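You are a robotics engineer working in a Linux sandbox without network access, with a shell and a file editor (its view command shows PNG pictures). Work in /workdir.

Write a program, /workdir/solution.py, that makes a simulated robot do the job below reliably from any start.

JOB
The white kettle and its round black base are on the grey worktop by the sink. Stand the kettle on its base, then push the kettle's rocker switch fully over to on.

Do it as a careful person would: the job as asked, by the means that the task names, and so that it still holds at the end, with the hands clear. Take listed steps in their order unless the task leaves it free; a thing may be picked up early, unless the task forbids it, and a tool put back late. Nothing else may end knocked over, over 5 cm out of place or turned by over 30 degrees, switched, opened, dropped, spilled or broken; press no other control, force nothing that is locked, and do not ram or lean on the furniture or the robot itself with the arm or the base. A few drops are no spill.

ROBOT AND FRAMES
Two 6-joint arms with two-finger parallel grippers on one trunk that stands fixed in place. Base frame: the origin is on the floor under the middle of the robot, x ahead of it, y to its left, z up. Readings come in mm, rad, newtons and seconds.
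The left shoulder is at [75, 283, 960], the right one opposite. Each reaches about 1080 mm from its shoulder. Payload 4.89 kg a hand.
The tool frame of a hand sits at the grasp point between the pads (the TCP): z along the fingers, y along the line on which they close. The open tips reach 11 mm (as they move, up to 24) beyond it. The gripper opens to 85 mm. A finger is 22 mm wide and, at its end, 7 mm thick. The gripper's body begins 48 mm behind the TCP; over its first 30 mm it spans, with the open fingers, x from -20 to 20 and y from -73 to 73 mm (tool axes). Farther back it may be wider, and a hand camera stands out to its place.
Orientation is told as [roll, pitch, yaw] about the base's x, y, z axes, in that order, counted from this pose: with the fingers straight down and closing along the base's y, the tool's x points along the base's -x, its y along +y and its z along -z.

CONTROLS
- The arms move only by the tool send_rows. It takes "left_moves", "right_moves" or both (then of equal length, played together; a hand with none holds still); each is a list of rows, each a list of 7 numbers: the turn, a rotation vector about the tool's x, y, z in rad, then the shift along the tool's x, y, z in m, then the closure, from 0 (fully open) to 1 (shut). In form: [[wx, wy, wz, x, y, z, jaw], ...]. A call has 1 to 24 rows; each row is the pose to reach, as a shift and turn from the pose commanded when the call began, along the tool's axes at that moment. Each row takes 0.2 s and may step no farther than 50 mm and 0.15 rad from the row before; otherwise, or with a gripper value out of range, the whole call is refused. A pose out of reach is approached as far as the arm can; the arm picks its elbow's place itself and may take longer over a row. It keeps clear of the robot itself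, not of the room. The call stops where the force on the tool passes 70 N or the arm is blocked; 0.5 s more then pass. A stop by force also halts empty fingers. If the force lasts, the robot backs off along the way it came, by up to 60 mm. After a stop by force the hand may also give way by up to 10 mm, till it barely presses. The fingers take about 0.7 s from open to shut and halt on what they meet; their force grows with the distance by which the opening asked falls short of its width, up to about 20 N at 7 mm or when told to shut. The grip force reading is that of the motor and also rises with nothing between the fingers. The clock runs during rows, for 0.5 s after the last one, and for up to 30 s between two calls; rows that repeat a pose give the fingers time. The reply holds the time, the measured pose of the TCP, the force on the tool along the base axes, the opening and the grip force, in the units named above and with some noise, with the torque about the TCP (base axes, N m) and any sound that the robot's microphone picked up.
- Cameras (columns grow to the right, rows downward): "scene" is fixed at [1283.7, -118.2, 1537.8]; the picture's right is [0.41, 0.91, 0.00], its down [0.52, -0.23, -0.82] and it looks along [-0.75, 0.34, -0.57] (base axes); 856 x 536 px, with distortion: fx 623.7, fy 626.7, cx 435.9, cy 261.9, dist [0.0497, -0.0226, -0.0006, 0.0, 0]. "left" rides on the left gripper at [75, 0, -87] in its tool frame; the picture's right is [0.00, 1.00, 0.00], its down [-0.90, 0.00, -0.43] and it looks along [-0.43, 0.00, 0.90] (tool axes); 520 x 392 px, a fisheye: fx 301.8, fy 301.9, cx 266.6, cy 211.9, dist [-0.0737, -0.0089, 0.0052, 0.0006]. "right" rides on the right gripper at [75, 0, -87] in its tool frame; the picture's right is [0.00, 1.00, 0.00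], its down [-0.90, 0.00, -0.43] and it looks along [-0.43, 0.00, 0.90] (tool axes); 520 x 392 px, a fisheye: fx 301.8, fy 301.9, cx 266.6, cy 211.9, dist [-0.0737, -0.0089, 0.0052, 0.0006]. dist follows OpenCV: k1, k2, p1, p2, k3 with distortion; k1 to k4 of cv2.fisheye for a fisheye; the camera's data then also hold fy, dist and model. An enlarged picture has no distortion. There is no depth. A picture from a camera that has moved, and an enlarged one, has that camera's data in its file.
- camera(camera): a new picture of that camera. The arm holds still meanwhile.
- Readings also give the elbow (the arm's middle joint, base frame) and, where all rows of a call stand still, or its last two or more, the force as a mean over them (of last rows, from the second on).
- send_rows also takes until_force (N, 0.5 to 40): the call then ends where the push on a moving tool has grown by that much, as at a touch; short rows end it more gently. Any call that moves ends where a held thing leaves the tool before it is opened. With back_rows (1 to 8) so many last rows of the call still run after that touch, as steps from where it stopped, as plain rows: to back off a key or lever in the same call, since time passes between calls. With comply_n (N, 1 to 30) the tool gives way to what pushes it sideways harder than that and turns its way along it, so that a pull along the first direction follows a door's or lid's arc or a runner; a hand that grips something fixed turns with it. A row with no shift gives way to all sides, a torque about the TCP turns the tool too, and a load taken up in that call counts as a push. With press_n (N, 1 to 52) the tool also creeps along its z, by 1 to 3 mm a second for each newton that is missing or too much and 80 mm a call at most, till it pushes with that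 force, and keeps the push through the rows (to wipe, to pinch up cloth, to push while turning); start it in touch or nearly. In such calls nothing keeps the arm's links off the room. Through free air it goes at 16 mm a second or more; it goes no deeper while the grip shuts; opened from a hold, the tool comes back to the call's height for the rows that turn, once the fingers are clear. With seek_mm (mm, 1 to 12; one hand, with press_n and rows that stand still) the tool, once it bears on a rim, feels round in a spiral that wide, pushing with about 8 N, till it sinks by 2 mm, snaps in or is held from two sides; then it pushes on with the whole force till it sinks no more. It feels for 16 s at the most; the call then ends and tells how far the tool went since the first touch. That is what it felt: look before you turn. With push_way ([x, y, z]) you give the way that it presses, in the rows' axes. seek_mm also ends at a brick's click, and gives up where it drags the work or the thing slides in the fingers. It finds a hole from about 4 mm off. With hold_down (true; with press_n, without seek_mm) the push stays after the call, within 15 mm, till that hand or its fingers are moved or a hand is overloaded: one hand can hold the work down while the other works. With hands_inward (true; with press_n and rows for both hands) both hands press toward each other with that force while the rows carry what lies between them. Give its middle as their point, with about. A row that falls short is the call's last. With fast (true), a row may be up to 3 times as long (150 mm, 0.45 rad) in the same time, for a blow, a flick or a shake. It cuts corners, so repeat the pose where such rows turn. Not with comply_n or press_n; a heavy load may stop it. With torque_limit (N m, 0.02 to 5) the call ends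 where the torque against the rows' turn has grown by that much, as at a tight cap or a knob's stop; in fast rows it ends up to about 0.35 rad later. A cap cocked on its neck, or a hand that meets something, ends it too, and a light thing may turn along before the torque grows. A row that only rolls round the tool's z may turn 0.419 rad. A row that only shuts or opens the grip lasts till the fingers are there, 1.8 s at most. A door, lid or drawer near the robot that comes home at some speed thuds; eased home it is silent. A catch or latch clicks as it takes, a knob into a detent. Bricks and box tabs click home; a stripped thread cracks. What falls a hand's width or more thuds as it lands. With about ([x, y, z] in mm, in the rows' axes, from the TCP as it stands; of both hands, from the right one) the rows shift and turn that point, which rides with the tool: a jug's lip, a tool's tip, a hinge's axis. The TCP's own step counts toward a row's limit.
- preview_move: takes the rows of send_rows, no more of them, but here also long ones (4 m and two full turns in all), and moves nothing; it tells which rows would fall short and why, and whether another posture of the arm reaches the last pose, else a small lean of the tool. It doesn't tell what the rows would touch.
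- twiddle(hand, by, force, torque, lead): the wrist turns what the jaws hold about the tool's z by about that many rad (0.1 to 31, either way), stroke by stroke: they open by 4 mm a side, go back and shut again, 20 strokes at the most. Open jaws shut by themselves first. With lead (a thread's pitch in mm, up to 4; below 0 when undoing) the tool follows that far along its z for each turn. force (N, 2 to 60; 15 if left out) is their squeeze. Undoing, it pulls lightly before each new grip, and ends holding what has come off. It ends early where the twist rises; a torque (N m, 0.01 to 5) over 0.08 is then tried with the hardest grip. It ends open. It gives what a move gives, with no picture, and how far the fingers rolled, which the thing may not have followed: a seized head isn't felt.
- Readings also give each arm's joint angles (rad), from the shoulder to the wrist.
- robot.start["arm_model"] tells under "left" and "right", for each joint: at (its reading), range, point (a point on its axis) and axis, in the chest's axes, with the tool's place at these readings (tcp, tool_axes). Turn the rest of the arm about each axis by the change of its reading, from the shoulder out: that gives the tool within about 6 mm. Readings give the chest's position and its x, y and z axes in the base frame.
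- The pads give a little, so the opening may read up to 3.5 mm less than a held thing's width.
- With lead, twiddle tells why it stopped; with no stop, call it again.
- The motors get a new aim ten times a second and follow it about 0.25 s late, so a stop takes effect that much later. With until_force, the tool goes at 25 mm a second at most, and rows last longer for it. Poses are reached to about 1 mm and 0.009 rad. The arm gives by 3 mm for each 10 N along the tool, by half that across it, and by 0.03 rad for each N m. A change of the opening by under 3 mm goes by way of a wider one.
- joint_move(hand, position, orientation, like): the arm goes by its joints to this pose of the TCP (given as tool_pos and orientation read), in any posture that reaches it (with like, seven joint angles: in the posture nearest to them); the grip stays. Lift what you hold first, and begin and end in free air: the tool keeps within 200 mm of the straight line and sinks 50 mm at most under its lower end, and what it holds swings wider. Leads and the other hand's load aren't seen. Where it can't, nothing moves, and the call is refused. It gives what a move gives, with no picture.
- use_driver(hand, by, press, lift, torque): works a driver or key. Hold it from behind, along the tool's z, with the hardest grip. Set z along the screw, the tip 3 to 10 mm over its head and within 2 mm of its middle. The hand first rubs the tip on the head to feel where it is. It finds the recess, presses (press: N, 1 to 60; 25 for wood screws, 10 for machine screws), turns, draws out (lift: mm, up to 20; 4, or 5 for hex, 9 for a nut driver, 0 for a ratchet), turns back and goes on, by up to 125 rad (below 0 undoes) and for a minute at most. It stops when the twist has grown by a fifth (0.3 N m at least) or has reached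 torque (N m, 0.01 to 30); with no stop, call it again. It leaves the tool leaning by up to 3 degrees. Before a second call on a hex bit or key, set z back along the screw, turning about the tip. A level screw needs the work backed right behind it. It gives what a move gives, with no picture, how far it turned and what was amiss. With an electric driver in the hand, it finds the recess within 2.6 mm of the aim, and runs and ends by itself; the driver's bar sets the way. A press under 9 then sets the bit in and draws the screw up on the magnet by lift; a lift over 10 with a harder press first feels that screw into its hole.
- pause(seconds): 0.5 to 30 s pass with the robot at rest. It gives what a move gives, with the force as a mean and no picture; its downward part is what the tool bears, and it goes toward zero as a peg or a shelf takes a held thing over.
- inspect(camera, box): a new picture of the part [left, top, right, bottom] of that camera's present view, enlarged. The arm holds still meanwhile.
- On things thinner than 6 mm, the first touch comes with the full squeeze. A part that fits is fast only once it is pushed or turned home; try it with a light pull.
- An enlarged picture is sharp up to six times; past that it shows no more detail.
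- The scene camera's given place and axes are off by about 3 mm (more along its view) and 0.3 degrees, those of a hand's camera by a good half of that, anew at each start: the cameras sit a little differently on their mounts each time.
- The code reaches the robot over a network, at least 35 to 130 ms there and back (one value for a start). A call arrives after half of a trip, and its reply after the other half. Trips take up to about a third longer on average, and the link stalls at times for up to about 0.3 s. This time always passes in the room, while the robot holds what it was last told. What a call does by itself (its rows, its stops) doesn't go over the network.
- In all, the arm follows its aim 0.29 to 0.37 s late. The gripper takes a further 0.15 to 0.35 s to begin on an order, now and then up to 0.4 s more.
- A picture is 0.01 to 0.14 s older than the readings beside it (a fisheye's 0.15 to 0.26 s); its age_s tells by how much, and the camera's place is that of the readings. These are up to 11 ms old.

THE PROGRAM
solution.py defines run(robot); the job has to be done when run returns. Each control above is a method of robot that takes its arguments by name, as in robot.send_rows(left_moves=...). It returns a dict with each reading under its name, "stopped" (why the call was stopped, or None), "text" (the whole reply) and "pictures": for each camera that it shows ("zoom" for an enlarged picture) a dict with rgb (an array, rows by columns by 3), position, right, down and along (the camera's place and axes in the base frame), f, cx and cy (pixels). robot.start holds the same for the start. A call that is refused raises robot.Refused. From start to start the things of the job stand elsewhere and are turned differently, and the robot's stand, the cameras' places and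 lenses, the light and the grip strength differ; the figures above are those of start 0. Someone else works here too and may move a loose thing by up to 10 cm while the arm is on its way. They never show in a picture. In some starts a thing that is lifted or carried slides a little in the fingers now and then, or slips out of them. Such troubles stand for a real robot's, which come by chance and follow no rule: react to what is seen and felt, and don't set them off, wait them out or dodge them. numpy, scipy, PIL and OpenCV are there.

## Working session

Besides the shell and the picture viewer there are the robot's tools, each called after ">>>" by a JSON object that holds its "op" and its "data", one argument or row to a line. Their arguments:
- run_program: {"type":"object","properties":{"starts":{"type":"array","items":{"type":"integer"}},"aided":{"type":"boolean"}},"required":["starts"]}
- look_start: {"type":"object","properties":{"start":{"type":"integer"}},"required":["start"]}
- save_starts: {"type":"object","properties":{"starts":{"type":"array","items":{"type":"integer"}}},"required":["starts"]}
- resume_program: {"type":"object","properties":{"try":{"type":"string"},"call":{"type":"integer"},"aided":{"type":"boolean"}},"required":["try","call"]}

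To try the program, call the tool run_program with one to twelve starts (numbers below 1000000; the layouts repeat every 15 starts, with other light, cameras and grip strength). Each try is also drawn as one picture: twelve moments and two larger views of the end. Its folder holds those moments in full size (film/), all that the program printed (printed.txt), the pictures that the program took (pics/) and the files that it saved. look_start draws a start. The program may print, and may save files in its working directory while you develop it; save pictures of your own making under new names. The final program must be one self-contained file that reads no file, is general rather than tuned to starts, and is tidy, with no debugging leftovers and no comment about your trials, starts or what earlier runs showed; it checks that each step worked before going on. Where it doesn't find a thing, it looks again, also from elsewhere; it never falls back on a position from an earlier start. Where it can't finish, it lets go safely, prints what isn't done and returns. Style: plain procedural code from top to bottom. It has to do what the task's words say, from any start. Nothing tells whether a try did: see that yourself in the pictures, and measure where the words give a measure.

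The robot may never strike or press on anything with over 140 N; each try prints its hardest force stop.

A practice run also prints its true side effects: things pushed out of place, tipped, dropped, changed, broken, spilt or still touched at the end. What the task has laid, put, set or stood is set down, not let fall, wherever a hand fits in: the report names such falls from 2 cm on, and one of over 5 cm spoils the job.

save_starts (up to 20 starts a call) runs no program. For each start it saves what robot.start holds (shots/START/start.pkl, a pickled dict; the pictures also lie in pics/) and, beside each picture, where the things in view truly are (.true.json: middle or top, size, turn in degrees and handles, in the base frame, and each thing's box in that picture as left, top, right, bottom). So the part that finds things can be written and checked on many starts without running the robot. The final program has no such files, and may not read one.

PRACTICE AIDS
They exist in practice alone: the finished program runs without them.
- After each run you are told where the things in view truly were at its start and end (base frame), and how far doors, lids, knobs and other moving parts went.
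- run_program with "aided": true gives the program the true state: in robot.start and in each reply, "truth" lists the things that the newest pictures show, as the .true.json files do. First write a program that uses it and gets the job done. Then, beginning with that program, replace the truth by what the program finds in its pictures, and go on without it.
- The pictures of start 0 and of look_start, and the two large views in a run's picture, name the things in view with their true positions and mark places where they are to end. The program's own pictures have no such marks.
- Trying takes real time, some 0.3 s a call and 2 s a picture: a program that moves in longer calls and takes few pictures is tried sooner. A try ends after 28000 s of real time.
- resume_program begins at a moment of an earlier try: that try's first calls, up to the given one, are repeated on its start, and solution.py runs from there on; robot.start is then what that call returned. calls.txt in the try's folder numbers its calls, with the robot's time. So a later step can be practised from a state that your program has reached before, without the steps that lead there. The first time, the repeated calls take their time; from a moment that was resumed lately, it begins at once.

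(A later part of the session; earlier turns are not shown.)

View /workdir/dev/m0.png

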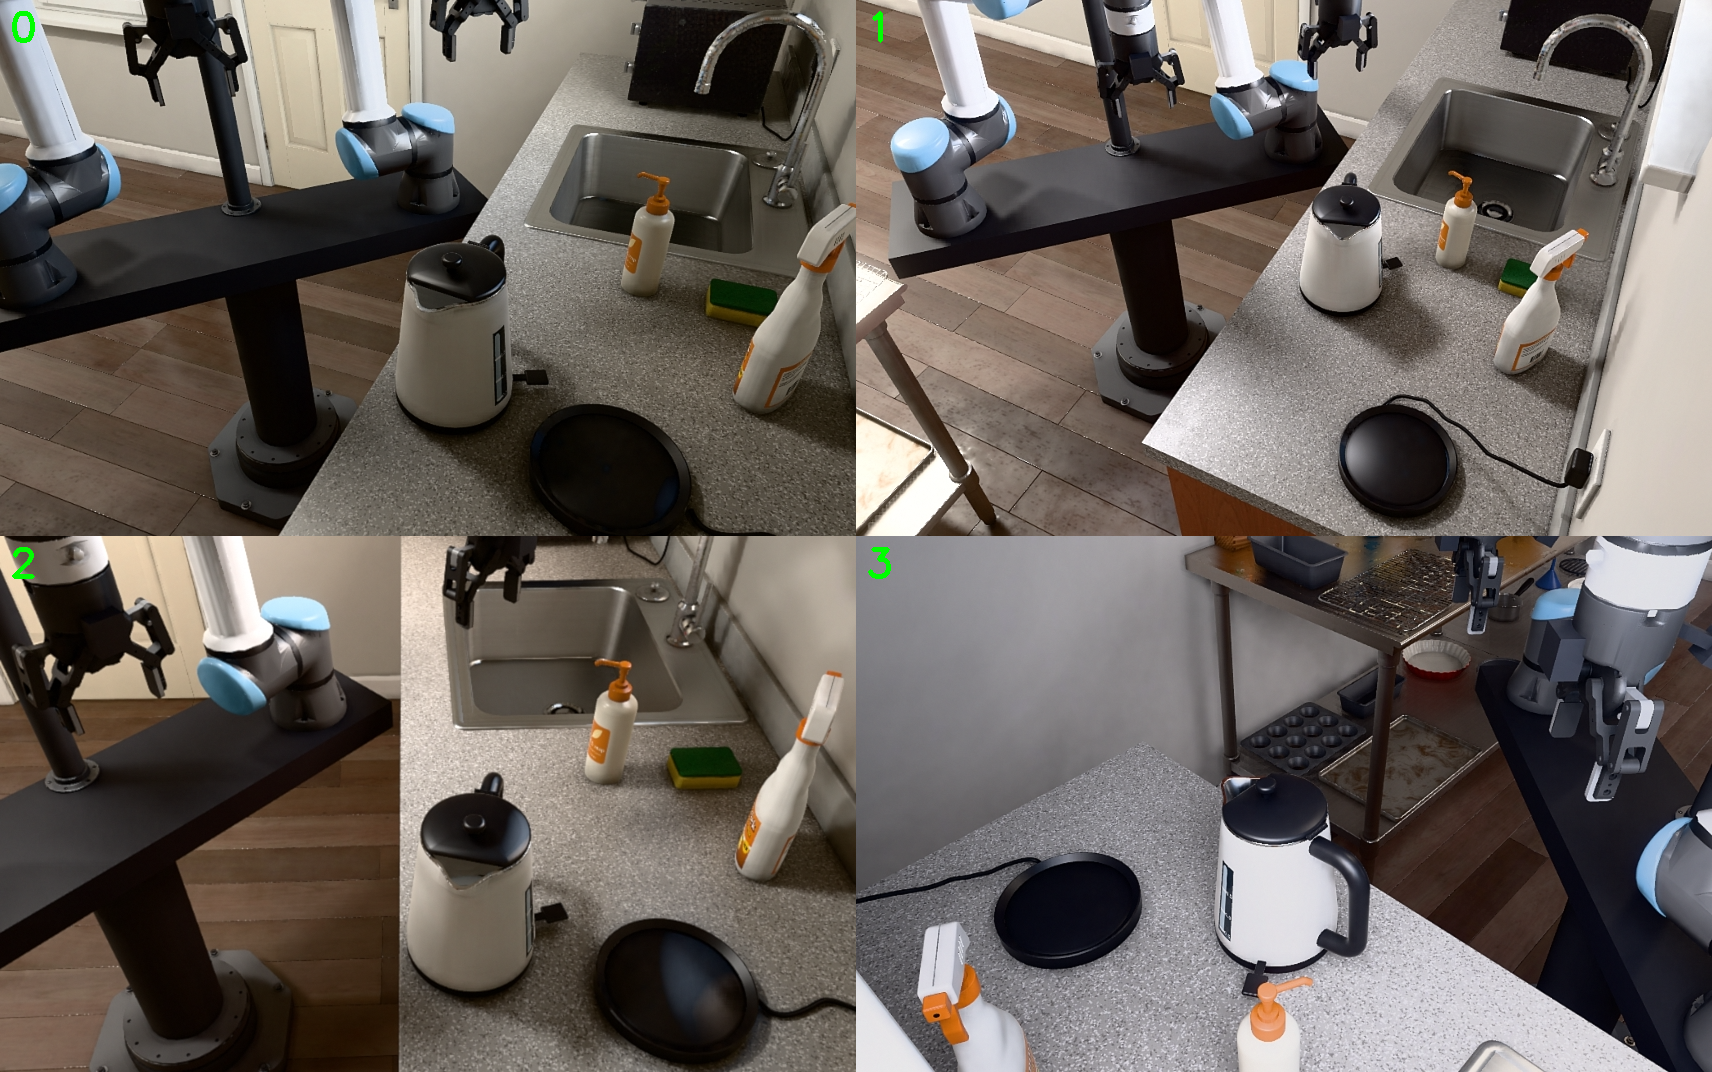

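View /workdir/dev/m1.png

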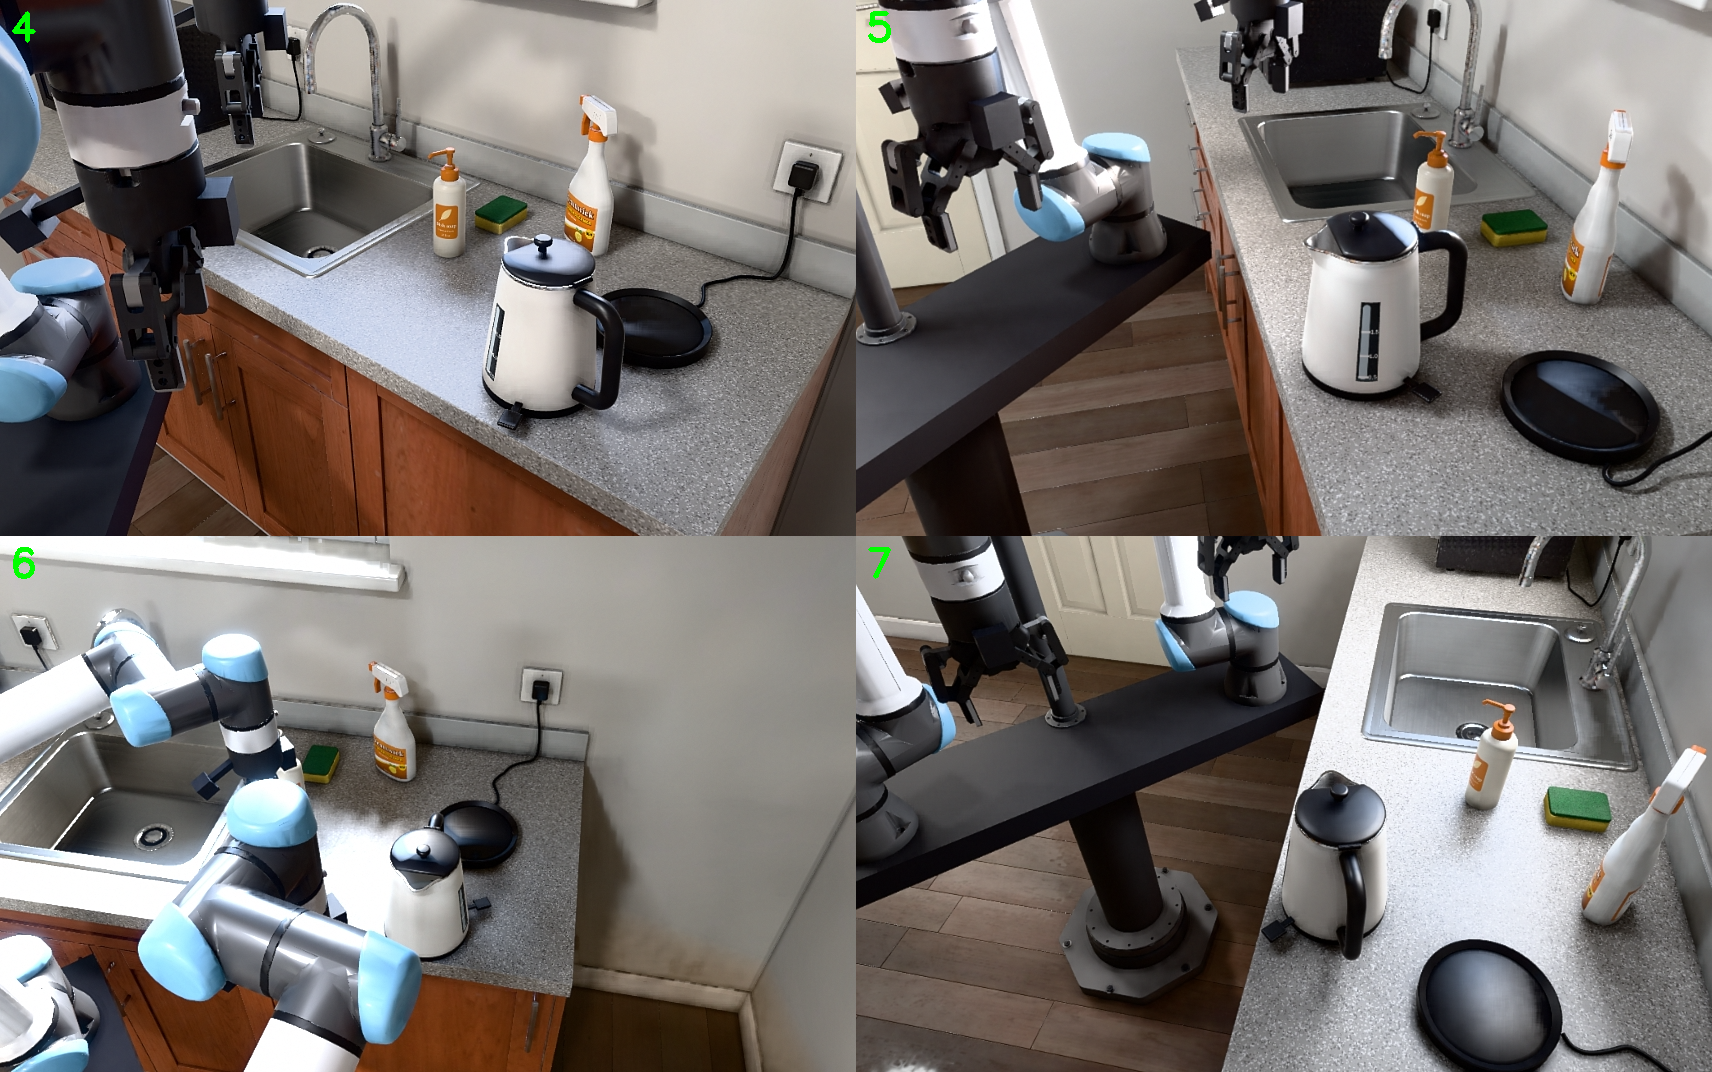

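View /workdir/dev/m2.png

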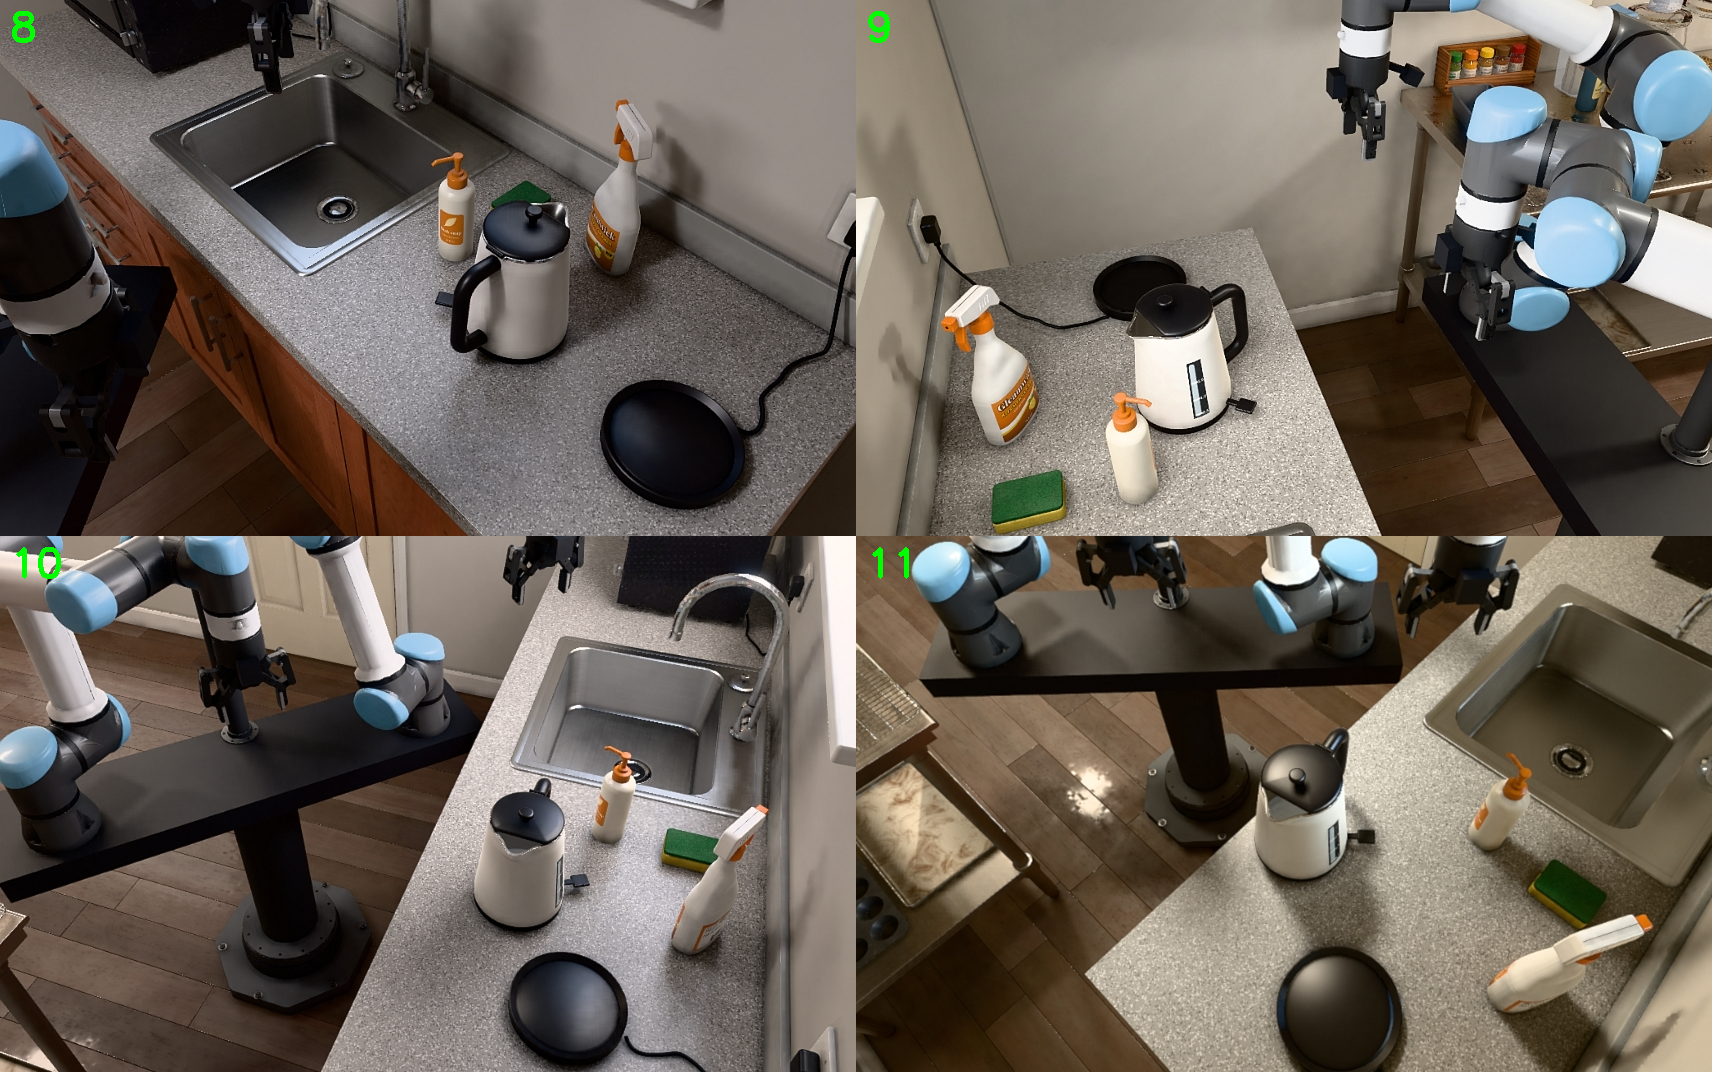

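View /workdir/dev/m3.png

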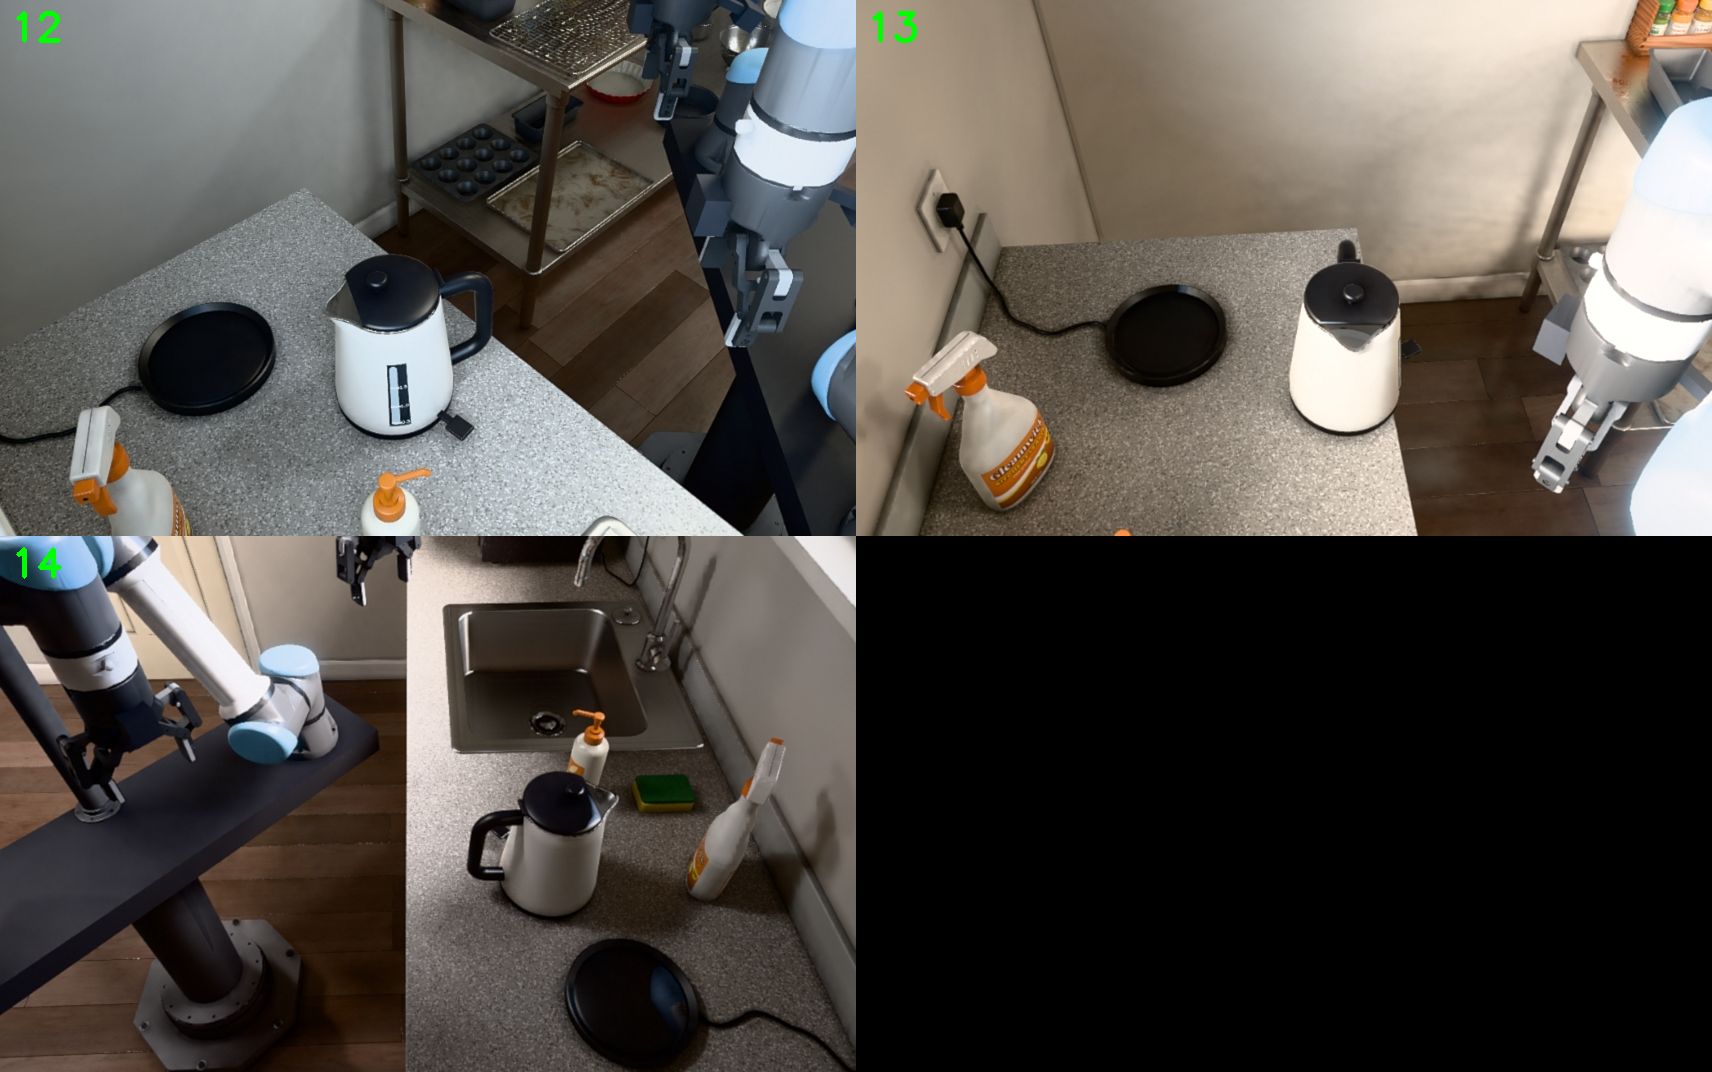

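```bash
cd /workdir; python3 - <<'E'
import pickle, json, numpy as np, cv2
for i in range(15):
    T={}
    for c in ['scene','left','right']:
        for t in json.load(open(f'shots/{i}/pics/000_{c}.true.json'))['things']: T[t['name']]=t
    print('---',i)
    for n,t in T.items():
        t=dict(t); t.pop('box',0); t.pop('name')
        if 'kettle' in n: print(n,{k:v for k,v in t.items() if k not in('moves','now','tilt')})
        else: print(n,t.get('centre'),end='; ')
    print()
E
```

```text
--- 0
kettle {'centre': [727.0, 178.0, 1008.0], 'size': [219.0, 156.0, 196.0], 'yaw': 127.0, 'foot_top_z': [910.0, 1106.0], 'handles': [[670.0, 253.0, 1023.0]]}
kettle base {'top': [940.0, 259.0, 927.0], 'size': [20.0, 20.0], 'yaw': -135.0}
kettle switch {'centre': [789.0, 256.0, 932.0], 'handles': [[791.0, 261.0, 936.0]], 'axis': [-0.92, 0.39, 0.0], 'pivot': [774.0, 220.0, 932.0], 'shut_open': [0.0, 14.0]}
dish soap pump [655.0, 533.0, 1101.0]; kettle lid {'centre': [743.0, 156.0, 1109.0], 'handles': [[754.0, 143.0, 1132.0]], 'axis': [-0.8, -0.6, 0.0], 'pivot': [709.0, 202.0, 1109.0], 'shut_open': [0.0, 82.0]}
dish soap bottle [663.0, 536.0, 996.0]; 
--- 1
kettle {'centre': [632.0, 317.0, 1008.0], 'size': [219.0, 156.0, 196.0], 'yaw': 153.0, 'foot_top_z': [910.0, 1106.0], 'handles': [[549.0, 360.0, 1023.0]]}
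kettle base {'top': [1033.0, 243.0, 927.0], 'size': [20.0, 20.0], 'yaw': 0.0}
kettle switch {'centre': [655.0, 414.0, 932.0], 'handles': [[655.0, 419.0, 936.0]], 'axis': [-1.0, -0.05, 0.0], 'pivot': [657.0, 375.0, 932.0], 'shut_open': [0.0, 14.0]}
kettle lid {'centre': [657.0, 304.0, 1109.0], 'handles': [[672.0, 297.0, 1132.0]], 'axis': [-0.46, -0.89, 0.0], 'pivot': [606.0, 331.0, 1109.0], 'shut_open': [0.0, 82.0]}
dish soap pump [655.0, 533.0, 1101.0]; dish soap bottle [663.0, 536.0, 996.0]; 
--- 2
kettle {'centre': [708.0, 175.0, 1008.0], 'size': [219.0, 156.0, 196.0], 'yaw': 119.0, 'foot_top_z': [910.0, 1106.0], 'handles': [[662.0, 257.0, 1023.0]]}
kettle base {'top': [940.0, 259.0, 927.0], 'size': [20.0, 20.0], 'yaw': -135.0}
kettle switch {'centre': [780.0, 243.0, 932.0], 'handles': [[783.0, 248.0, 936.0]], 'axis': [-0.86, 0.51, 0.0], 'pivot': [760.0, 210.0, 932.0], 'shut_open': [0.0, 14.0]}
dish soap pump [655.0, 533.0, 1101.0]; dish soap bottle [663.0, 536.0, 996.0]; kettle lid {'centre': [721.0, 151.0, 1109.0], 'handles': [[730.0, 137.0, 1132.0]], 'axis': [-0.87, -0.49, 0.0], 'pivot': [693.0, 201.0, 1109.0], 'shut_open': [0.0, 82.0]}

--- 3
kettle {'centre': [629.0, 315.0, 1008.0], 'size': [219.0, 156.0, 196.0], 'yaw': 136.0, 'foot_top_z': [910.0, 1106.0], 'handles': [[561.0, 380.0, 1023.0]]}
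kettle base {'top': [917.0, 264.0, 927.0], 'size': [20.0, 20.0], 'yaw': 139.0}
kettle switch {'centre': [678.0, 401.0, 932.0], 'handles': [[679.0, 406.0, 936.0]], 'axis': [-0.97, 0.24, 0.0], 'pivot': [669.0, 364.0, 932.0], 'shut_open': [0.0, 14.0]}
kettle lid {'centre': [648.0, 295.0, 1109.0], 'handles': [[661.0, 285.0, 1132.0]], 'axis': [-0.69, -0.72, 0.0], 'pivot': [607.0, 336.0, 1109.0], 'shut_open': [0.0, 82.0]}
dish soap pump [655.0, 533.0, 1101.0]; dish soap bottle [663.0, 536.0, 996.0]; 
--- 4
kettle {'centre': [761.0, 207.0, 1008.0], 'size': [219.0, 156.0, 196.0], 'yaw': -62.0, 'foot_top_z': [910.0, 1106.0], 'handles': [[805.0, 124.0, 1023.0]]}
kettle base {'top': [940.0, 330.0, 927.0], 'size': [20.0, 20.0], 'yaw': -135.0}
kettle switch {'centre': [687.0, 139.0, 932.0], 'handles': [[685.0, 135.0, 936.0]], 'axis': [0.85, -0.53, 0.0], 'pivot': [708.0, 173.0, 932.0], 'shut_open': [0.0, 14.0]}
kettle lid {'centre': [748.0, 231.0, 1109.0], 'handles': [[740.0, 246.0, 1132.0]], 'axis': [0.88, 0.48, 0.0], 'pivot': [775.0, 180.0, 1109.0], 'shut_open': [0.0, 82.0]}

--- 5
kettle {'centre': [701.0, 247.0, 1008.0], 'size': [219.0, 156.0, 196.0], 'yaw': 45.0, 'foot_top_z': [910.0, 1106.0], 'handles': [[768.0, 313.0, 1023.0]]}
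kettle base {'top': [945.0, 289.0, 927.0], 'size': [20.0, 20.0], 'yaw': 136.0}
kettle switch {'centre': [786.0, 195.0, 932.0], 'handles': [[791.0, 194.0, 936.0]], 'axis': [0.27, 0.96, 0.0], 'pivot': [748.0, 206.0, 932.0], 'shut_open': [0.0, 14.0]}
kettle lid {'centre': [681.0, 228.0, 1109.0], 'handles': [[670.0, 216.0, 1132.0]], 'axis': [-0.7, 0.71, 0.0], 'pivot': [723.0, 268.0, 1109.0], 'shut_open': [0.0, 82.0]}
dish soap pump [620.0, 568.0, 1101.0]; dish soap bottle [628.0, 571.0, 996.0]; 
--- 6
kettle {'centre': [715.0, 182.0, 1008.0], 'size': [219.0, 156.0, 196.0], 'yaw': 45.0, 'foot_top_z': [910.0, 1106.0], 'handles': [[781.0, 249.0, 1023.0]]}
kettle base {'top': [905.0, 294.0, 927.0], 'size': [20.0, 20.0], 'yaw': -135.0}
kettle switch {'centre': [801.0, 131.0, 932.0], 'handles': [[805.0, 130.0, 936.0]], 'axis': [0.26, 0.97, 0.0], 'pivot': [763.0, 141.0, 932.0], 'shut_open': [0.0, 14.0]}
kettle lid {'centre': [695.0, 163.0, 1109.0], 'handles': [[684.0, 151.0, 1132.0]], 'axis': [-0.71, 0.7, 0.0], 'pivot': [736.0, 204.0, 1109.0], 'shut_open': [0.0, 82.0]}
dish soap pump [620.0, 568.0, 1101.0]; dish soap bottle [628.0, 571.0, 996.0]; 
--- 7
kettle {'centre': [756.0, 144.0, 1008.0], 'size': [219.0, 156.0, 196.0], 'yaw': -26.0, 'foot_top_z': [910.0, 1106.0], 'handles': [[840.0, 102.0, 1023.0]]}
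kettle base {'top': [976.0, 223.0, 927.0], 'size': [20.0, 20.0], 'yaw': -135.0}
kettle switch {'centre': [735.0, 47.0, 932.0], 'handles': [[735.0, 42.0, 936.0]], 'axis': [1.0, 0.06, 0.0], 'pivot': [732.0, 86.0, 932.0], 'shut_open': [0.0, 14.0]}
kettle lid {'centre': [731.0, 157.0, 1109.0], 'handles': [[716.0, 163.0, 1132.0]], 'axis': [0.44, 0.9, 0.0], 'pivot': [783.0, 130.0, 1109.0], 'shut_open': [0.0, 82.0]}
dish soap pump [690.0, 498.0, 1101.0]; 
--- 8
kettle {'centre': [771.0, 319.0, 1008.0], 'size': [219.0, 156.0, 196.0], 'yaw': -134.0, 'foot_top_z': [910.0, 1106.0], 'handles': [[706.0, 252.0, 1023.0]]}
kettle base {'top': [989.0, 140.0, 927.0], 'size': [20.0, 20.0], 'yaw': -152.0}
kettle switch {'centre': [686.0, 369.0, 932.0], 'handles': [[681.0, 370.0, 936.0]], 'axis': [-0.25, -0.97, 0.0], 'pivot': [723.0, 359.0, 932.0], 'shut_open': [0.0, 14.0]}
dish soap pump [690.0, 498.0, 1101.0]; dish soap bottle [699.0, 501.0, 996.0]; kettle lid {'centre': [791.0, 338.0, 1109.0], 'handles': [[802.0, 350.0, 1132.0]], 'axis': [0.71, -0.7, 0.0], 'pivot': [750.0, 297.0, 1109.0], 'shut_open': [0.0, 82.0]}
tap spout [531.0, 883.0, 1182.0]; 
--- 9
kettle {'centre': [726.0, -258.0, 1008.0], 'size': [219.0, 156.0, 196.0], 'yaw': -155.0, 'foot_top_z': [910.0, 1106.0], 'handles': [[641.0, -298.0, 1023.0]]}
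kettle base {'top': [792.0, -545.0, 927.0], 'size': [20.0, 20.0], 'yaw': -125.0}
kettle switch {'centre': [663.0, -181.0, 932.0], 'handles': [[658.0, -179.0, 936.0]], 'axis': [-0.57, -0.82, 0.0], 'pivot': [695.0, -204.0, 932.0], 'shut_open': [0.0, 14.0]}
kettle lid {'centre': [751.0, -247.0, 1109.0], 'handles': [[766.0, -239.0, 1132.0]], 'axis': [0.43, -0.9, 0.0], 'pivot': [698.0, -271.0, 1109.0], 'shut_open': [0.0, 82.0]}

--- 10
kettle {'centre': [696.0, 327.0, 1008.0], 'size': [219.0, 156.0, 196.0], 'yaw': 133.0, 'foot_top_z': [910.0, 1106.0], 'handles': [[632.0, 396.0, 1023.0]]}
kettle base {'top': [940.0, 259.0, 927.0], 'size': [20.0, 20.0], 'yaw': -135.0}
kettle switch {'centre': [750.0, 410.0, 932.0], 'handles': [[752.0, 415.0, 936.0]], 'axis': [-0.95, 0.3, 0.0], 'pivot': [739.0, 373.0, 932.0], 'shut_open': [0.0, 14.0]}
dish soap pump [655.0, 533.0, 1101.0]; dish soap bottle [663.0, 536.0, 996.0]; kettle lid {'centre': [714.0, 306.0, 1109.0], 'handles': [[726.0, 295.0, 1132.0]], 'axis': [-0.74, -0.68, 0.0], 'pivot': [675.0, 349.0, 1109.0], 'shut_open': [0.0, 82.0]}
tap spout [496.0, 919.0, 1182.0]; 
--- 11
kettle {'centre': [632.0, 306.0, 1008.0], 'size': [219.0, 156.0, 196.0], 'yaw': 145.0, 'foot_top_z': [910.0, 1106.0], 'handles': [[556.0, 359.0, 1023.0]]}
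kettle base {'top': [940.0, 330.0, 927.0], 'size': [20.0, 20.0], 'yaw': -135.0}
kettle switch {'centre': [668.0, 399.0, 932.0], 'handles': [[668.0, 404.0, 936.0]], 'axis': [-1.0, 0.08, 0.0], 'pivot': [664.0, 360.0, 932.0], 'shut_open': [0.0, 14.0]}
dish soap pump [655.0, 604.0, 1101.0]; kettle lid {'centre': [655.0, 289.0, 1109.0], 'handles': [[669.0, 280.0, 1132.0]], 'axis': [-0.57, -0.82, 0.0], 'pivot': [608.0, 323.0, 1109.0], 'shut_open': [0.0, 82.0]}
dish soap bottle [663.0, 607.0, 996.0]; 
--- 12
kettle {'centre': [686.0, 252.0, 1008.0], 'size': [219.0, 156.0, 196.0], 'yaw': -158.0, 'foot_top_z': [910.0, 1106.0], 'handles': [[599.0, 218.0, 1023.0]]}
kettle base {'top': [976.0, 224.0, 927.0], 'size': [20.0, 20.0], 'yaw': -135.0}
kettle switch {'centre': [628.0, 333.0, 932.0], 'handles': [[624.0, 336.0, 936.0]], 'axis': [-0.62, -0.78, 0.0], 'pivot': [658.0, 309.0, 932.0], 'shut_open': [0.0, 14.0]}
dish soap pump [690.0, 498.0, 1101.0]; kettle lid {'centre': [712.0, 262.0, 1109.0], 'handles': [[727.0, 269.0, 1132.0]], 'axis': [0.37, -0.93, 0.0], 'pivot': [658.0, 241.0, 1109.0], 'shut_open': [0.0, 82.0]}
dish soap bottle [699.0, 501.0, 996.0]; 
--- 13
kettle {'centre': [737.0, 97.0, 1008.0], 'size': [219.0, 156.0, 196.0], 'yaw': -50.0, 'foot_top_z': [910.0, 1106.0], 'handles': [[797.0, 25.0, 1023.0]]}
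kettle base {'top': [976.0, 223.0, 927.0], 'size': [20.0, 20.0], 'yaw': -135.0}
kettle switch {'centre': [678.0, 16.0, 932.0], 'handles': [[676.0, 12.0, 936.0]], 'axis': [0.94, -0.34, 0.0], 'pivot': [691.0, 53.0, 932.0], 'shut_open': [0.0, 14.0]}
kettle lid {'centre': [719.0, 119.0, 1109.0], 'handles': [[708.0, 131.0, 1132.0]], 'axis': [0.77, 0.64, 0.0], 'pivot': [756.0, 74.0, 1109.0], 'shut_open': [0.0, 82.0]}
dish soap pump [690.0, 498.0, 1101.0]; 
--- 14
kettle {'centre': [710.0, 393.0, 1008.0], 'size': [219.0, 156.0, 196.0], 'yaw': -127.0, 'foot_top_z': [910.0, 1106.0], 'handles': [[654.0, 318.0, 1023.0]]}
kettle base {'top': [940.0, 330.0, 927.0], 'size': [20.0, 20.0], 'yaw': -135.0}
kettle switch {'centre': [618.0, 432.0, 932.0], 'handles': [[613.0, 432.0, 936.0]], 'axis': [-0.12, -0.99, 0.0], 'pivot': [657.0, 427.0, 932.0], 'shut_open': [0.0, 14.0]}
dish soap pump [655.0, 604.0, 1101.0]; kettle lid {'centre': [727.0, 415.0, 1109.0], 'handles': [[737.0, 428.0, 1132.0]], 'axis': [0.8, -0.6, 0.0], 'pivot': [692.0, 369.0, 1109.0], 'shut_open': [0.0, 82.0]}
```

```bash
cd /workdir; cat > dev/lib0.py <<'E'
import numpy as np, cv2, pickle
from scipy.spatial.transform import Rotation as Rot
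R0 = np.diag([-1., 1., -1.])
UP = np.array([0, 0, 1.])
def pose(r, h):
    return np.array(r[h+'_tool_pos'], float), Rot.from_euler('xyz', r[h+'_orientation']).as_matrix() @ R0
def rpy(R):
    return Rot.from_matrix(R @ R0).as_euler('xyz').tolist()
def dirv(a):
    return np.array([np.cos(a), np.sin(a), 0.])
def tool(head, down, flip=False):
    z = dirv(head)*np.cos(down) - UP*np.sin(down)
    x = dirv(head)*np.sin(down) + UP*np.cos(down)
    if flip: x = -x
    return np.column_stack([x, np.cross(z, x), z])
def rows_to(p0, Ra, p1, Rb, jaw, step=40., turn=0.12):
    w = Rot.from_matrix(Ra.T @ Rb).as_rotvec(); d = Ra.T @ (p1-p0)
    n = max(1, int(np.ceil(max(np.linalg.norm(d)/step, np.linalg.norm(w)/turn))))
    return [list(w*k/n)+list(d*k/n/1000)+[jaw] for k in range(1, n+1)]
def show(tag, r, h):
    print(tag, r['time_s'], r[h+'_tool_pos'], r[h+'_orientation'], 'F', r[h+'_ft_force'], 'T', r[h+'_wrist_torque'], 'gap', r[h+'_finger_gap'], r[h+'_finger_force'], r['stopped'])
def move(robot, r, h, p, R, jaw, step=40., turn=0.12, **kw):
    while True:
        p0, Ra = pose(r, h)
        rows = rows_to(p0, Ra, p, R, jaw, step, turn)
        r = robot.send_rows(**{h+'_moves': rows[:24]}, **kw)
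        if len(rows) <= 24 or r['stopped']: return r
def truth(r):
    return {t['name']: t for t in (r['truth']['things'] if isinstance(r['truth'], dict) else r['truth'])}
E
cat dev/lib0.py > solution.py; cat >> solution.py <<'E'
def run(robot):
    r = robot.start
    print(r['truth'])
    T = truth(r); k = T['kettle']; a = np.radians(k['yaw'])
    z = robot.inspect(camera='scene', box=[310, 235, 510, 455])
    print(z['text']); print({a:(b.shape if a=='rgb' else b) for a,b in z['pictures']['zoom'].items()})
    z = robot.inspect(camera='scene', box=[120, 280, 300, 430])
    h = 'left'
    H = np.array(k['handles'][0], float)
    R = tool(a+np.pi, np.radians(20))
    r = robot.joint_move(hand='right', position=[300,-450,1300], orientation=[0,0,0]); show('park', r, 'right')
    r = robot.joint_move(hand=h, position=list(H - R[:,2]*100+UP*120), orientation=rpy(R)); show('pre', r, h); print(r['text'])
    r = move(robot, r, h, H - R[:,2]*80, R, 0); show('pre2', r, h); print(r['text'], r['pictures'].keys())
    robot.camera(camera=h)
    r = move(robot, r, h, H, R, 0, step=20); show('at', r, h)
    r = robot.send_rows(left_moves=[[0,0,0,0,0,0,1]]); show('shut', r, h)
    robot.camera(camera=h)
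    for i in range(4):
        p, Rr = pose(r, h)
        r = move(robot, r, h, p+UP*20, Rr, 1, step=10); show('lift', r, h)
        r = robot.pause(seconds=1); show('pause', r, h)
        c = robot.camera(camera='scene'); print(truth(c)['kettle'])
    robot.camera(camera=h)
    robot.inspect(camera='scene', box=[280, 150, 620, 455])
E
```

```text
(no output)
```

>>> {"op": "run_program", "data": {
  "starts": [12],
  "aided": true
}}

```text
start 12: the program ran to its end; ended at 26 s after 23 calls; force stops 0; side effects: kettle is still touched; picture: runs/002_start12/film.png
truly, at the start (base frame, mm): kettle middle [686.0, 252.0, 1008.0], turned -158.0 degrees; kettle base top [976.0, 224.0, 927.0], turned -135.0 degrees; kettle switch middle [628.0, 333.0, 932.0], turned to -0.0 degrees (shut 0.0, open 14.0); dish soap pump middle [690.0, 498.0, 1101.0], slid to -0.0 (shut 0.0, open 12.0); kettle lid middle [712.0, 262.0, 1109.0], turned to -0.0 degrees (shut 0.0, open 82.0); dish soap bottle middle [699.0, 501.0, 996.0], turned -20.0 degrees
truly, at the end (base frame, mm): kettle middle [671.0, 248.0, 1045.0], turned -159.0 degrees; kettle base top [976.0, 224.0, 927.0], turned -135.0 degrees; kettle switch middle [583.0, 317.0, 988.0], turned to -0.0 degrees (shut 0.0, open 14.0); kettle lid middle [736.0, 275.0, 1122.0], turned to -0.0 degrees (shut 0.0, open 82.0); dish soap pump middle [690.0, 498.0, 1101.0], slid to -0.0 (shut 0.0, open 12.0); dish soap bottle middle [699.0, 501.0, 996.0], turned -20.0 degrees; kettle base middle [976.0, 224.0, 921.0], turned -45.0 degrees
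truly, parts that move: kettle switch turns from 0 (shut) to 14 (open) degrees: -0 at the start, -0 to -0 on the way, -0 at the end; dish soap pump slides from 0 (shut) to 12 (open) mm: -0 at the start, -0 to -0 on the way, -0 at the end; kettle lid turns from 0 (shut) to 82 (open) degrees: -0 at the start, -0 to -0 on the way, -0 at the end
2
left_finger_force: 0.1
left_joint angles: [0.553, 0.188, 0.0, 1.799, -0.12, -2.431, 0.426]
left_elbow: [123.3, 372.6, 1376.2]
right_tool_pos: [299.9, -450.1, 1299.8]
right_orientation: [0.0, 0.0, 0.0]
right_ft_force: [1.0, -0.7, 0.3]
right_wrist_torque: [-0.02, 0.03, -0.02]
right_finger_gap: 85.2
right_finger_force: 0.1
right_joint angles: [-0.712, -0.553, 0.0, 1.527, 0.974, 1.571, -0.714]
right_elbow: [-103.4, -271.4, 1322.7]
left joints allow a turn about the tool's z of: [3.491, -2.618]
chest position: [0.0, 0.0, 959.8]
chest axes: [[1.0, 0.0, -0.0001], [0.0, 1.0, 0.0], [0.0001, 0.0, 1.0]] dict_keys([])
at 11.6 [598.1, 219.2, 1021.5] [0.012, 1.216, -2.743] F [-0.5, -0.4, 0.2] T [-0.01, -0.02, 0.03] gap 85.2 0.0 None
shut 13.7 [598.1, 218.7, 1021.5] [0.007, 1.218, -2.749] F [2.0, -2.0, 0.0] T [0.24, -0.01, -0.11] gap 23.0 37.2 None
lift 14.9 [598.8, 219.3, 1041.9] [0.011, 1.204, -2.745] F [1.2, 1.3, -9.9] T [-0.11, 0.36, 0.04] gap 22.5 37.0 None
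pause 16.6 [598.9, 219.2, 1042.1] [0.009, 1.206, -2.745] F [2.1, 0.8, -8.1] T [-0.08, 0.34, 0.02] gap 22.5 36.3 None
{'name': 'kettle', 'centre': [684.0, 253.0, 1019.0], 'size': [219.0, 156.0, 196.0], 'yaw': -159.0, 'tilt': 6, 'foot_top_z': [909.0, 1128.0], 'handles': [[599.0, 219.0, 1044.0]]}
lift 17.9 [598.6, 219.5, 1060.8] [0.011, 1.206, -2.745] F [2.0, 0.6, -9.9] T [-0.15, 0.37, 0.04] gap 22.5 36.7 None
pause 19.5 [598.5, 219.4, 1060.7] [0.011, 1.206, -2.745] F [1.7, 1.2, -8.7] T [-0.12, 0.29, 0.02] gap 22.5 37.1 None
{'name': 'kettle', 'centre': [681.0, 252.0, 1028.0], 'size': [219.0, 156.0, 196.0], 'yaw': -159.0, 'tilt': 12, 'foot_top_z': [909.0, 1147.0], 'handles': [[599.0, 220.0, 1062.0]]}
lift 20.8 [598.8, 220.4, 1080.7] [0.012, 1.204, -2.744] F [1.4, 0.6, -10.8] T [-0.12, 0.38, -0.01] gap 22.5 37.0 None
pause 22.4 [598.5, 220.0, 1080.9] [0.009, 1.206, -2.745] F [1.7, 0.6, -8.4] T [-0.12, 0.33, 0.0] gap 22.5 37.4 None
{'name': 'kettle', 'centre': [678.0, 251.0, 1037.0], 'size': [219.0, 156.0, 196.0], 'yaw': -159.0, 'tilt': 19, 'foot_top_z': [908.0, 1166.0], 'handles': [[600.0, 220.0, 1082.0]]}
lift 23.6 [598.1, 219.9, 1100.2] [0.012, 1.204, -2.744] F [1.4, 0.7, -10.6] T [-0.16, 0.39, -0.02] gap 22.9 37.1 None
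pause 25.2 [598.1, 220.0, 1100.3] [0.014, 1.204, -2.744] F [1.6, 0.8, -10.9] T [-0.22, 0.37, -0.03] gap 22.9 37.2 None
{'name': 'kettle', 'centre': [671.0, 248.0, 1045.0], 'size': [219.0, 156.0, 196.0], 'yaw': -159.0, 'tilt': 27, 'foot_top_z': [907.0, 1183.0], 'handles': [[600.0, 221.0, 1101.0]]}
```

```bash
cd /workdir; ls runs/002_start12 runs/002_start12/pics; head -c 5000 runs/002_start12/printed.txt | tail -c 3600; cat runs/002_start12/calls.txt | cut -c1-150 | head
```

```text
runs/002_start12:
calls.txt
film
film.png
pics
printed.txt
solution.py

runs/002_start12/pics:
000_left.json
000_left.png
000_right.json
000_right.png
000_scene.json
000_scene.png
001_zoom.json
001_zoom.png
002_zoom.json
002_zoom.png
007_left.json
007_left.png
011_left.json
011_left.png
014_scene.json
014_scene.png
017_scene.json
017_scene.png
020_scene.json
020_scene.png
023_scene.json
023_scene.png
024_left.json
024_left.png
025_zoom.json
025_zoom.png
0.0 None
pre 8.2 [511.8, 183.2, 1177.2] [-0.01, 1.218, -2.77] F [0.0, -0.1, -0.7] T [0.01, -0.01, 0.03] gap 85.2 0.0 None
time_s: 8.2
left_tool_pos: [511.8, 183.2, 1177.2]
left_orientation: [-0.01, 1.218, -2.77]
left_ft_force: [0.0, -0.1, -0.7]
left_wrist_torque: [0.01, -0.01, 0.03]
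left_finger_gap: 85.2
left_finger_force: 0.0
left_joint angles: [0.588, 0.103, 0.0, 1.566, -0.478, -2.457, 0.463]
left_elbow: [91.6, 390.6, 1384.3]
right_tool_pos: [299.8, -450.1, 1299.8]
right_orientation: [0.0, 0.0, 0.0]
right_ft_force: [-0.5, 0.1, -0.1]
right_wrist_torque: [0.04, -0.04, 0.0]
right_finger_gap: 85.2
right_finger_force: 0.1
right_joint angles: [-0.712, -0.553, 0.0, 1.527, 0.974, 1.571, -0.714]
right_elbow: [-103.4, -271.4, 1322.7]
chest position: [-0.1, 0.0, 959.8]
chest axes: [[1.0, 0.0, 0.0], [0.0, 1.0, 0.0], [0.0, 0.0, 1.0]]
pre2 9.7 [530.2, 187.9, 1051.5] [0.0, 1.229, -2.759] F [-0.7, -0.4, -0.6] T [-0.02, 0.0, 0.0] gap 85.2 0.1 None
time_s: 9.7
left_tool_pos: [530.2, 187.9, 1051.5]
left_orientation: [0.0, 1.229, -2.759]
left_ft_force: [-0.7, -0.4, -0.6]
left_wrist_torque: [-0.02, 0.0, 0.0]
left_finger_gap: 85.2
left_finger_force: 0.1
left_joint angles: [0.553, 0.188, 0.0, 1.799, -0.12, -2.431, 0.426]
left_elbow: [123.3, 372.6, 1376.2]
right_tool_pos: [299.9, -450.1, 1299.8]
right_orientation: [0.0, 0.0, 0.0]
right_ft_force: [1.0, -0.7, 0.3]
right_wrist_torque: [-0.02, 0.03, -0.02]
right_finger_gap: 85.2
right_finger_force: 0.1
right_joint angles: [-0.712, -0.553, 0.0, 1.527, 0.974, 1.571, -0.714]
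right_elbow: [-103.4, -271.4, 1322.7]
left joints allow a turn about the tool's z of: [3.491, -2.618]
chest position: [0.0, 0.0, 959.8]
chest axes: [[1.0, 0.0, -0.0001], [0.0, 1.0, 0.0], [0.0001, 0.0, 1.0]] dict_keys([])
at 11.6 [598.1, 219.2, 1021.5] [0.012, 1.216, -2.743] F [-0.5, -0.4, 0.2] T [-0.01, -0.02, 0.03] gap 85.2 0.0 None
shut 13.7 [598.1, 218.7, 1021.5] [0.007, 1.218, -2.749] F [2.0, -2.0, 0.0] T [0.24, -0.01, -0.11] gap 23.0 37.2 None
lift 14.9 [598.8, 219.3, 1041.9] [0.011, 1.204, -2.745] F [1.2, 1.3, -9.9] T [-0.11, 0.36, 0.04] gap 22.5 37.0 None
pause 16.6 [598.9, 219.2, 1042.1] [0.009, 1.206, -2.745] F [2.1, 0.8, -8.1] T [-0.08, 0.34, 0.02] gap 22.5 36.3 None
{'name': 'kettle', 'centre': [684.0, 253.0, 1019.0], 'size': [219.0, 156.0, 196.0], 'yaw': -159.0, 'tilt': 6, 'foot_top_z': [909.0, 1128.0], 'handles': [[599.0, 219.0, 1044.0]]}
lift 17.9 [598.6, 219.5, 1060.8] [0.011, 1.206, -2.745] F [2.0, 0.6, -9.9] T [-0.15, 0.37, 0.04] gap 22.5 36.7 None
pause 19.5 [598.5, 219.4, 1060.7] [0.011, 1.206, -2.745] F [1.7, 1.2, -8.7] T [-0.12, 0.29, 0.02] gap 22.5 37.1 None
{'name': 'kettle', 'centre': [681.0, 252.0, 1028.0], 'size': [219.0, 156.0, 196.0], 'yaw': -159.0, 'tilt': 12, 'foot_top_z': [909.0, 1147.0], 'handles': [[599.0, 220.0, 1062.0]]}
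lift 20.8 [598.8, 220.4, 1080.7] [0.012, 1.204, -2.744] F [1.4, 0.6, -10.8] T [-0.12, 0.38, -0.01] gap 22.5 37.0 None
pause 22.4 [598.5, 220.0, 1080.9] [0.009, 1.206, -2.745] F [1.7, 0.6, -8.4] T [-0.12, 0.33, 0.0] gap 22.5 37.4 None
{'name': 'kettle', 'centre': [678.0, 251.0, 1037.0], 'size': [219.0, 156.0, 196.0], 'yaw': -159.0, 'tilt': 19, 'foot_top_z': [908.0, 1166.0], 'handles': [[600.0, 220.0, 1082.0]]}
lift 23.6 [598.1, 219.9, 1100.2] [0.012, 1.204, -2.744] F [1.4, 0.7, -10.6] T [-0.16, 0.39, -0.02] gap 22.9 37.1 None
pause 25.2 [598.1, 220.0, 1100.3] [0.014, 1.204, -2.744] F [1.6, 0.8, -10.9] T [-0.22, 0.37, -0.03] gap 22.9 37.2 None
{'name': 'kettle', 'centre': [671.0, 248.0, 1045.0], 'size': [219.0, 156.0, 196.0], 'yaw': -159.0, 'tilt': 27, 'foot_top_z': [907.0, 1183.0], 'handles':1 0.1 s inspect
2 0.2 s inspect
3 2.7 s joint_move
4 8.2 s joint_move
5 9.7 s send_rows
6 9.8 s camera
7 11.6 s send_rows
8 13.7 s send_rows
9 13.7 s camera
10 14.9 s send_rows
```

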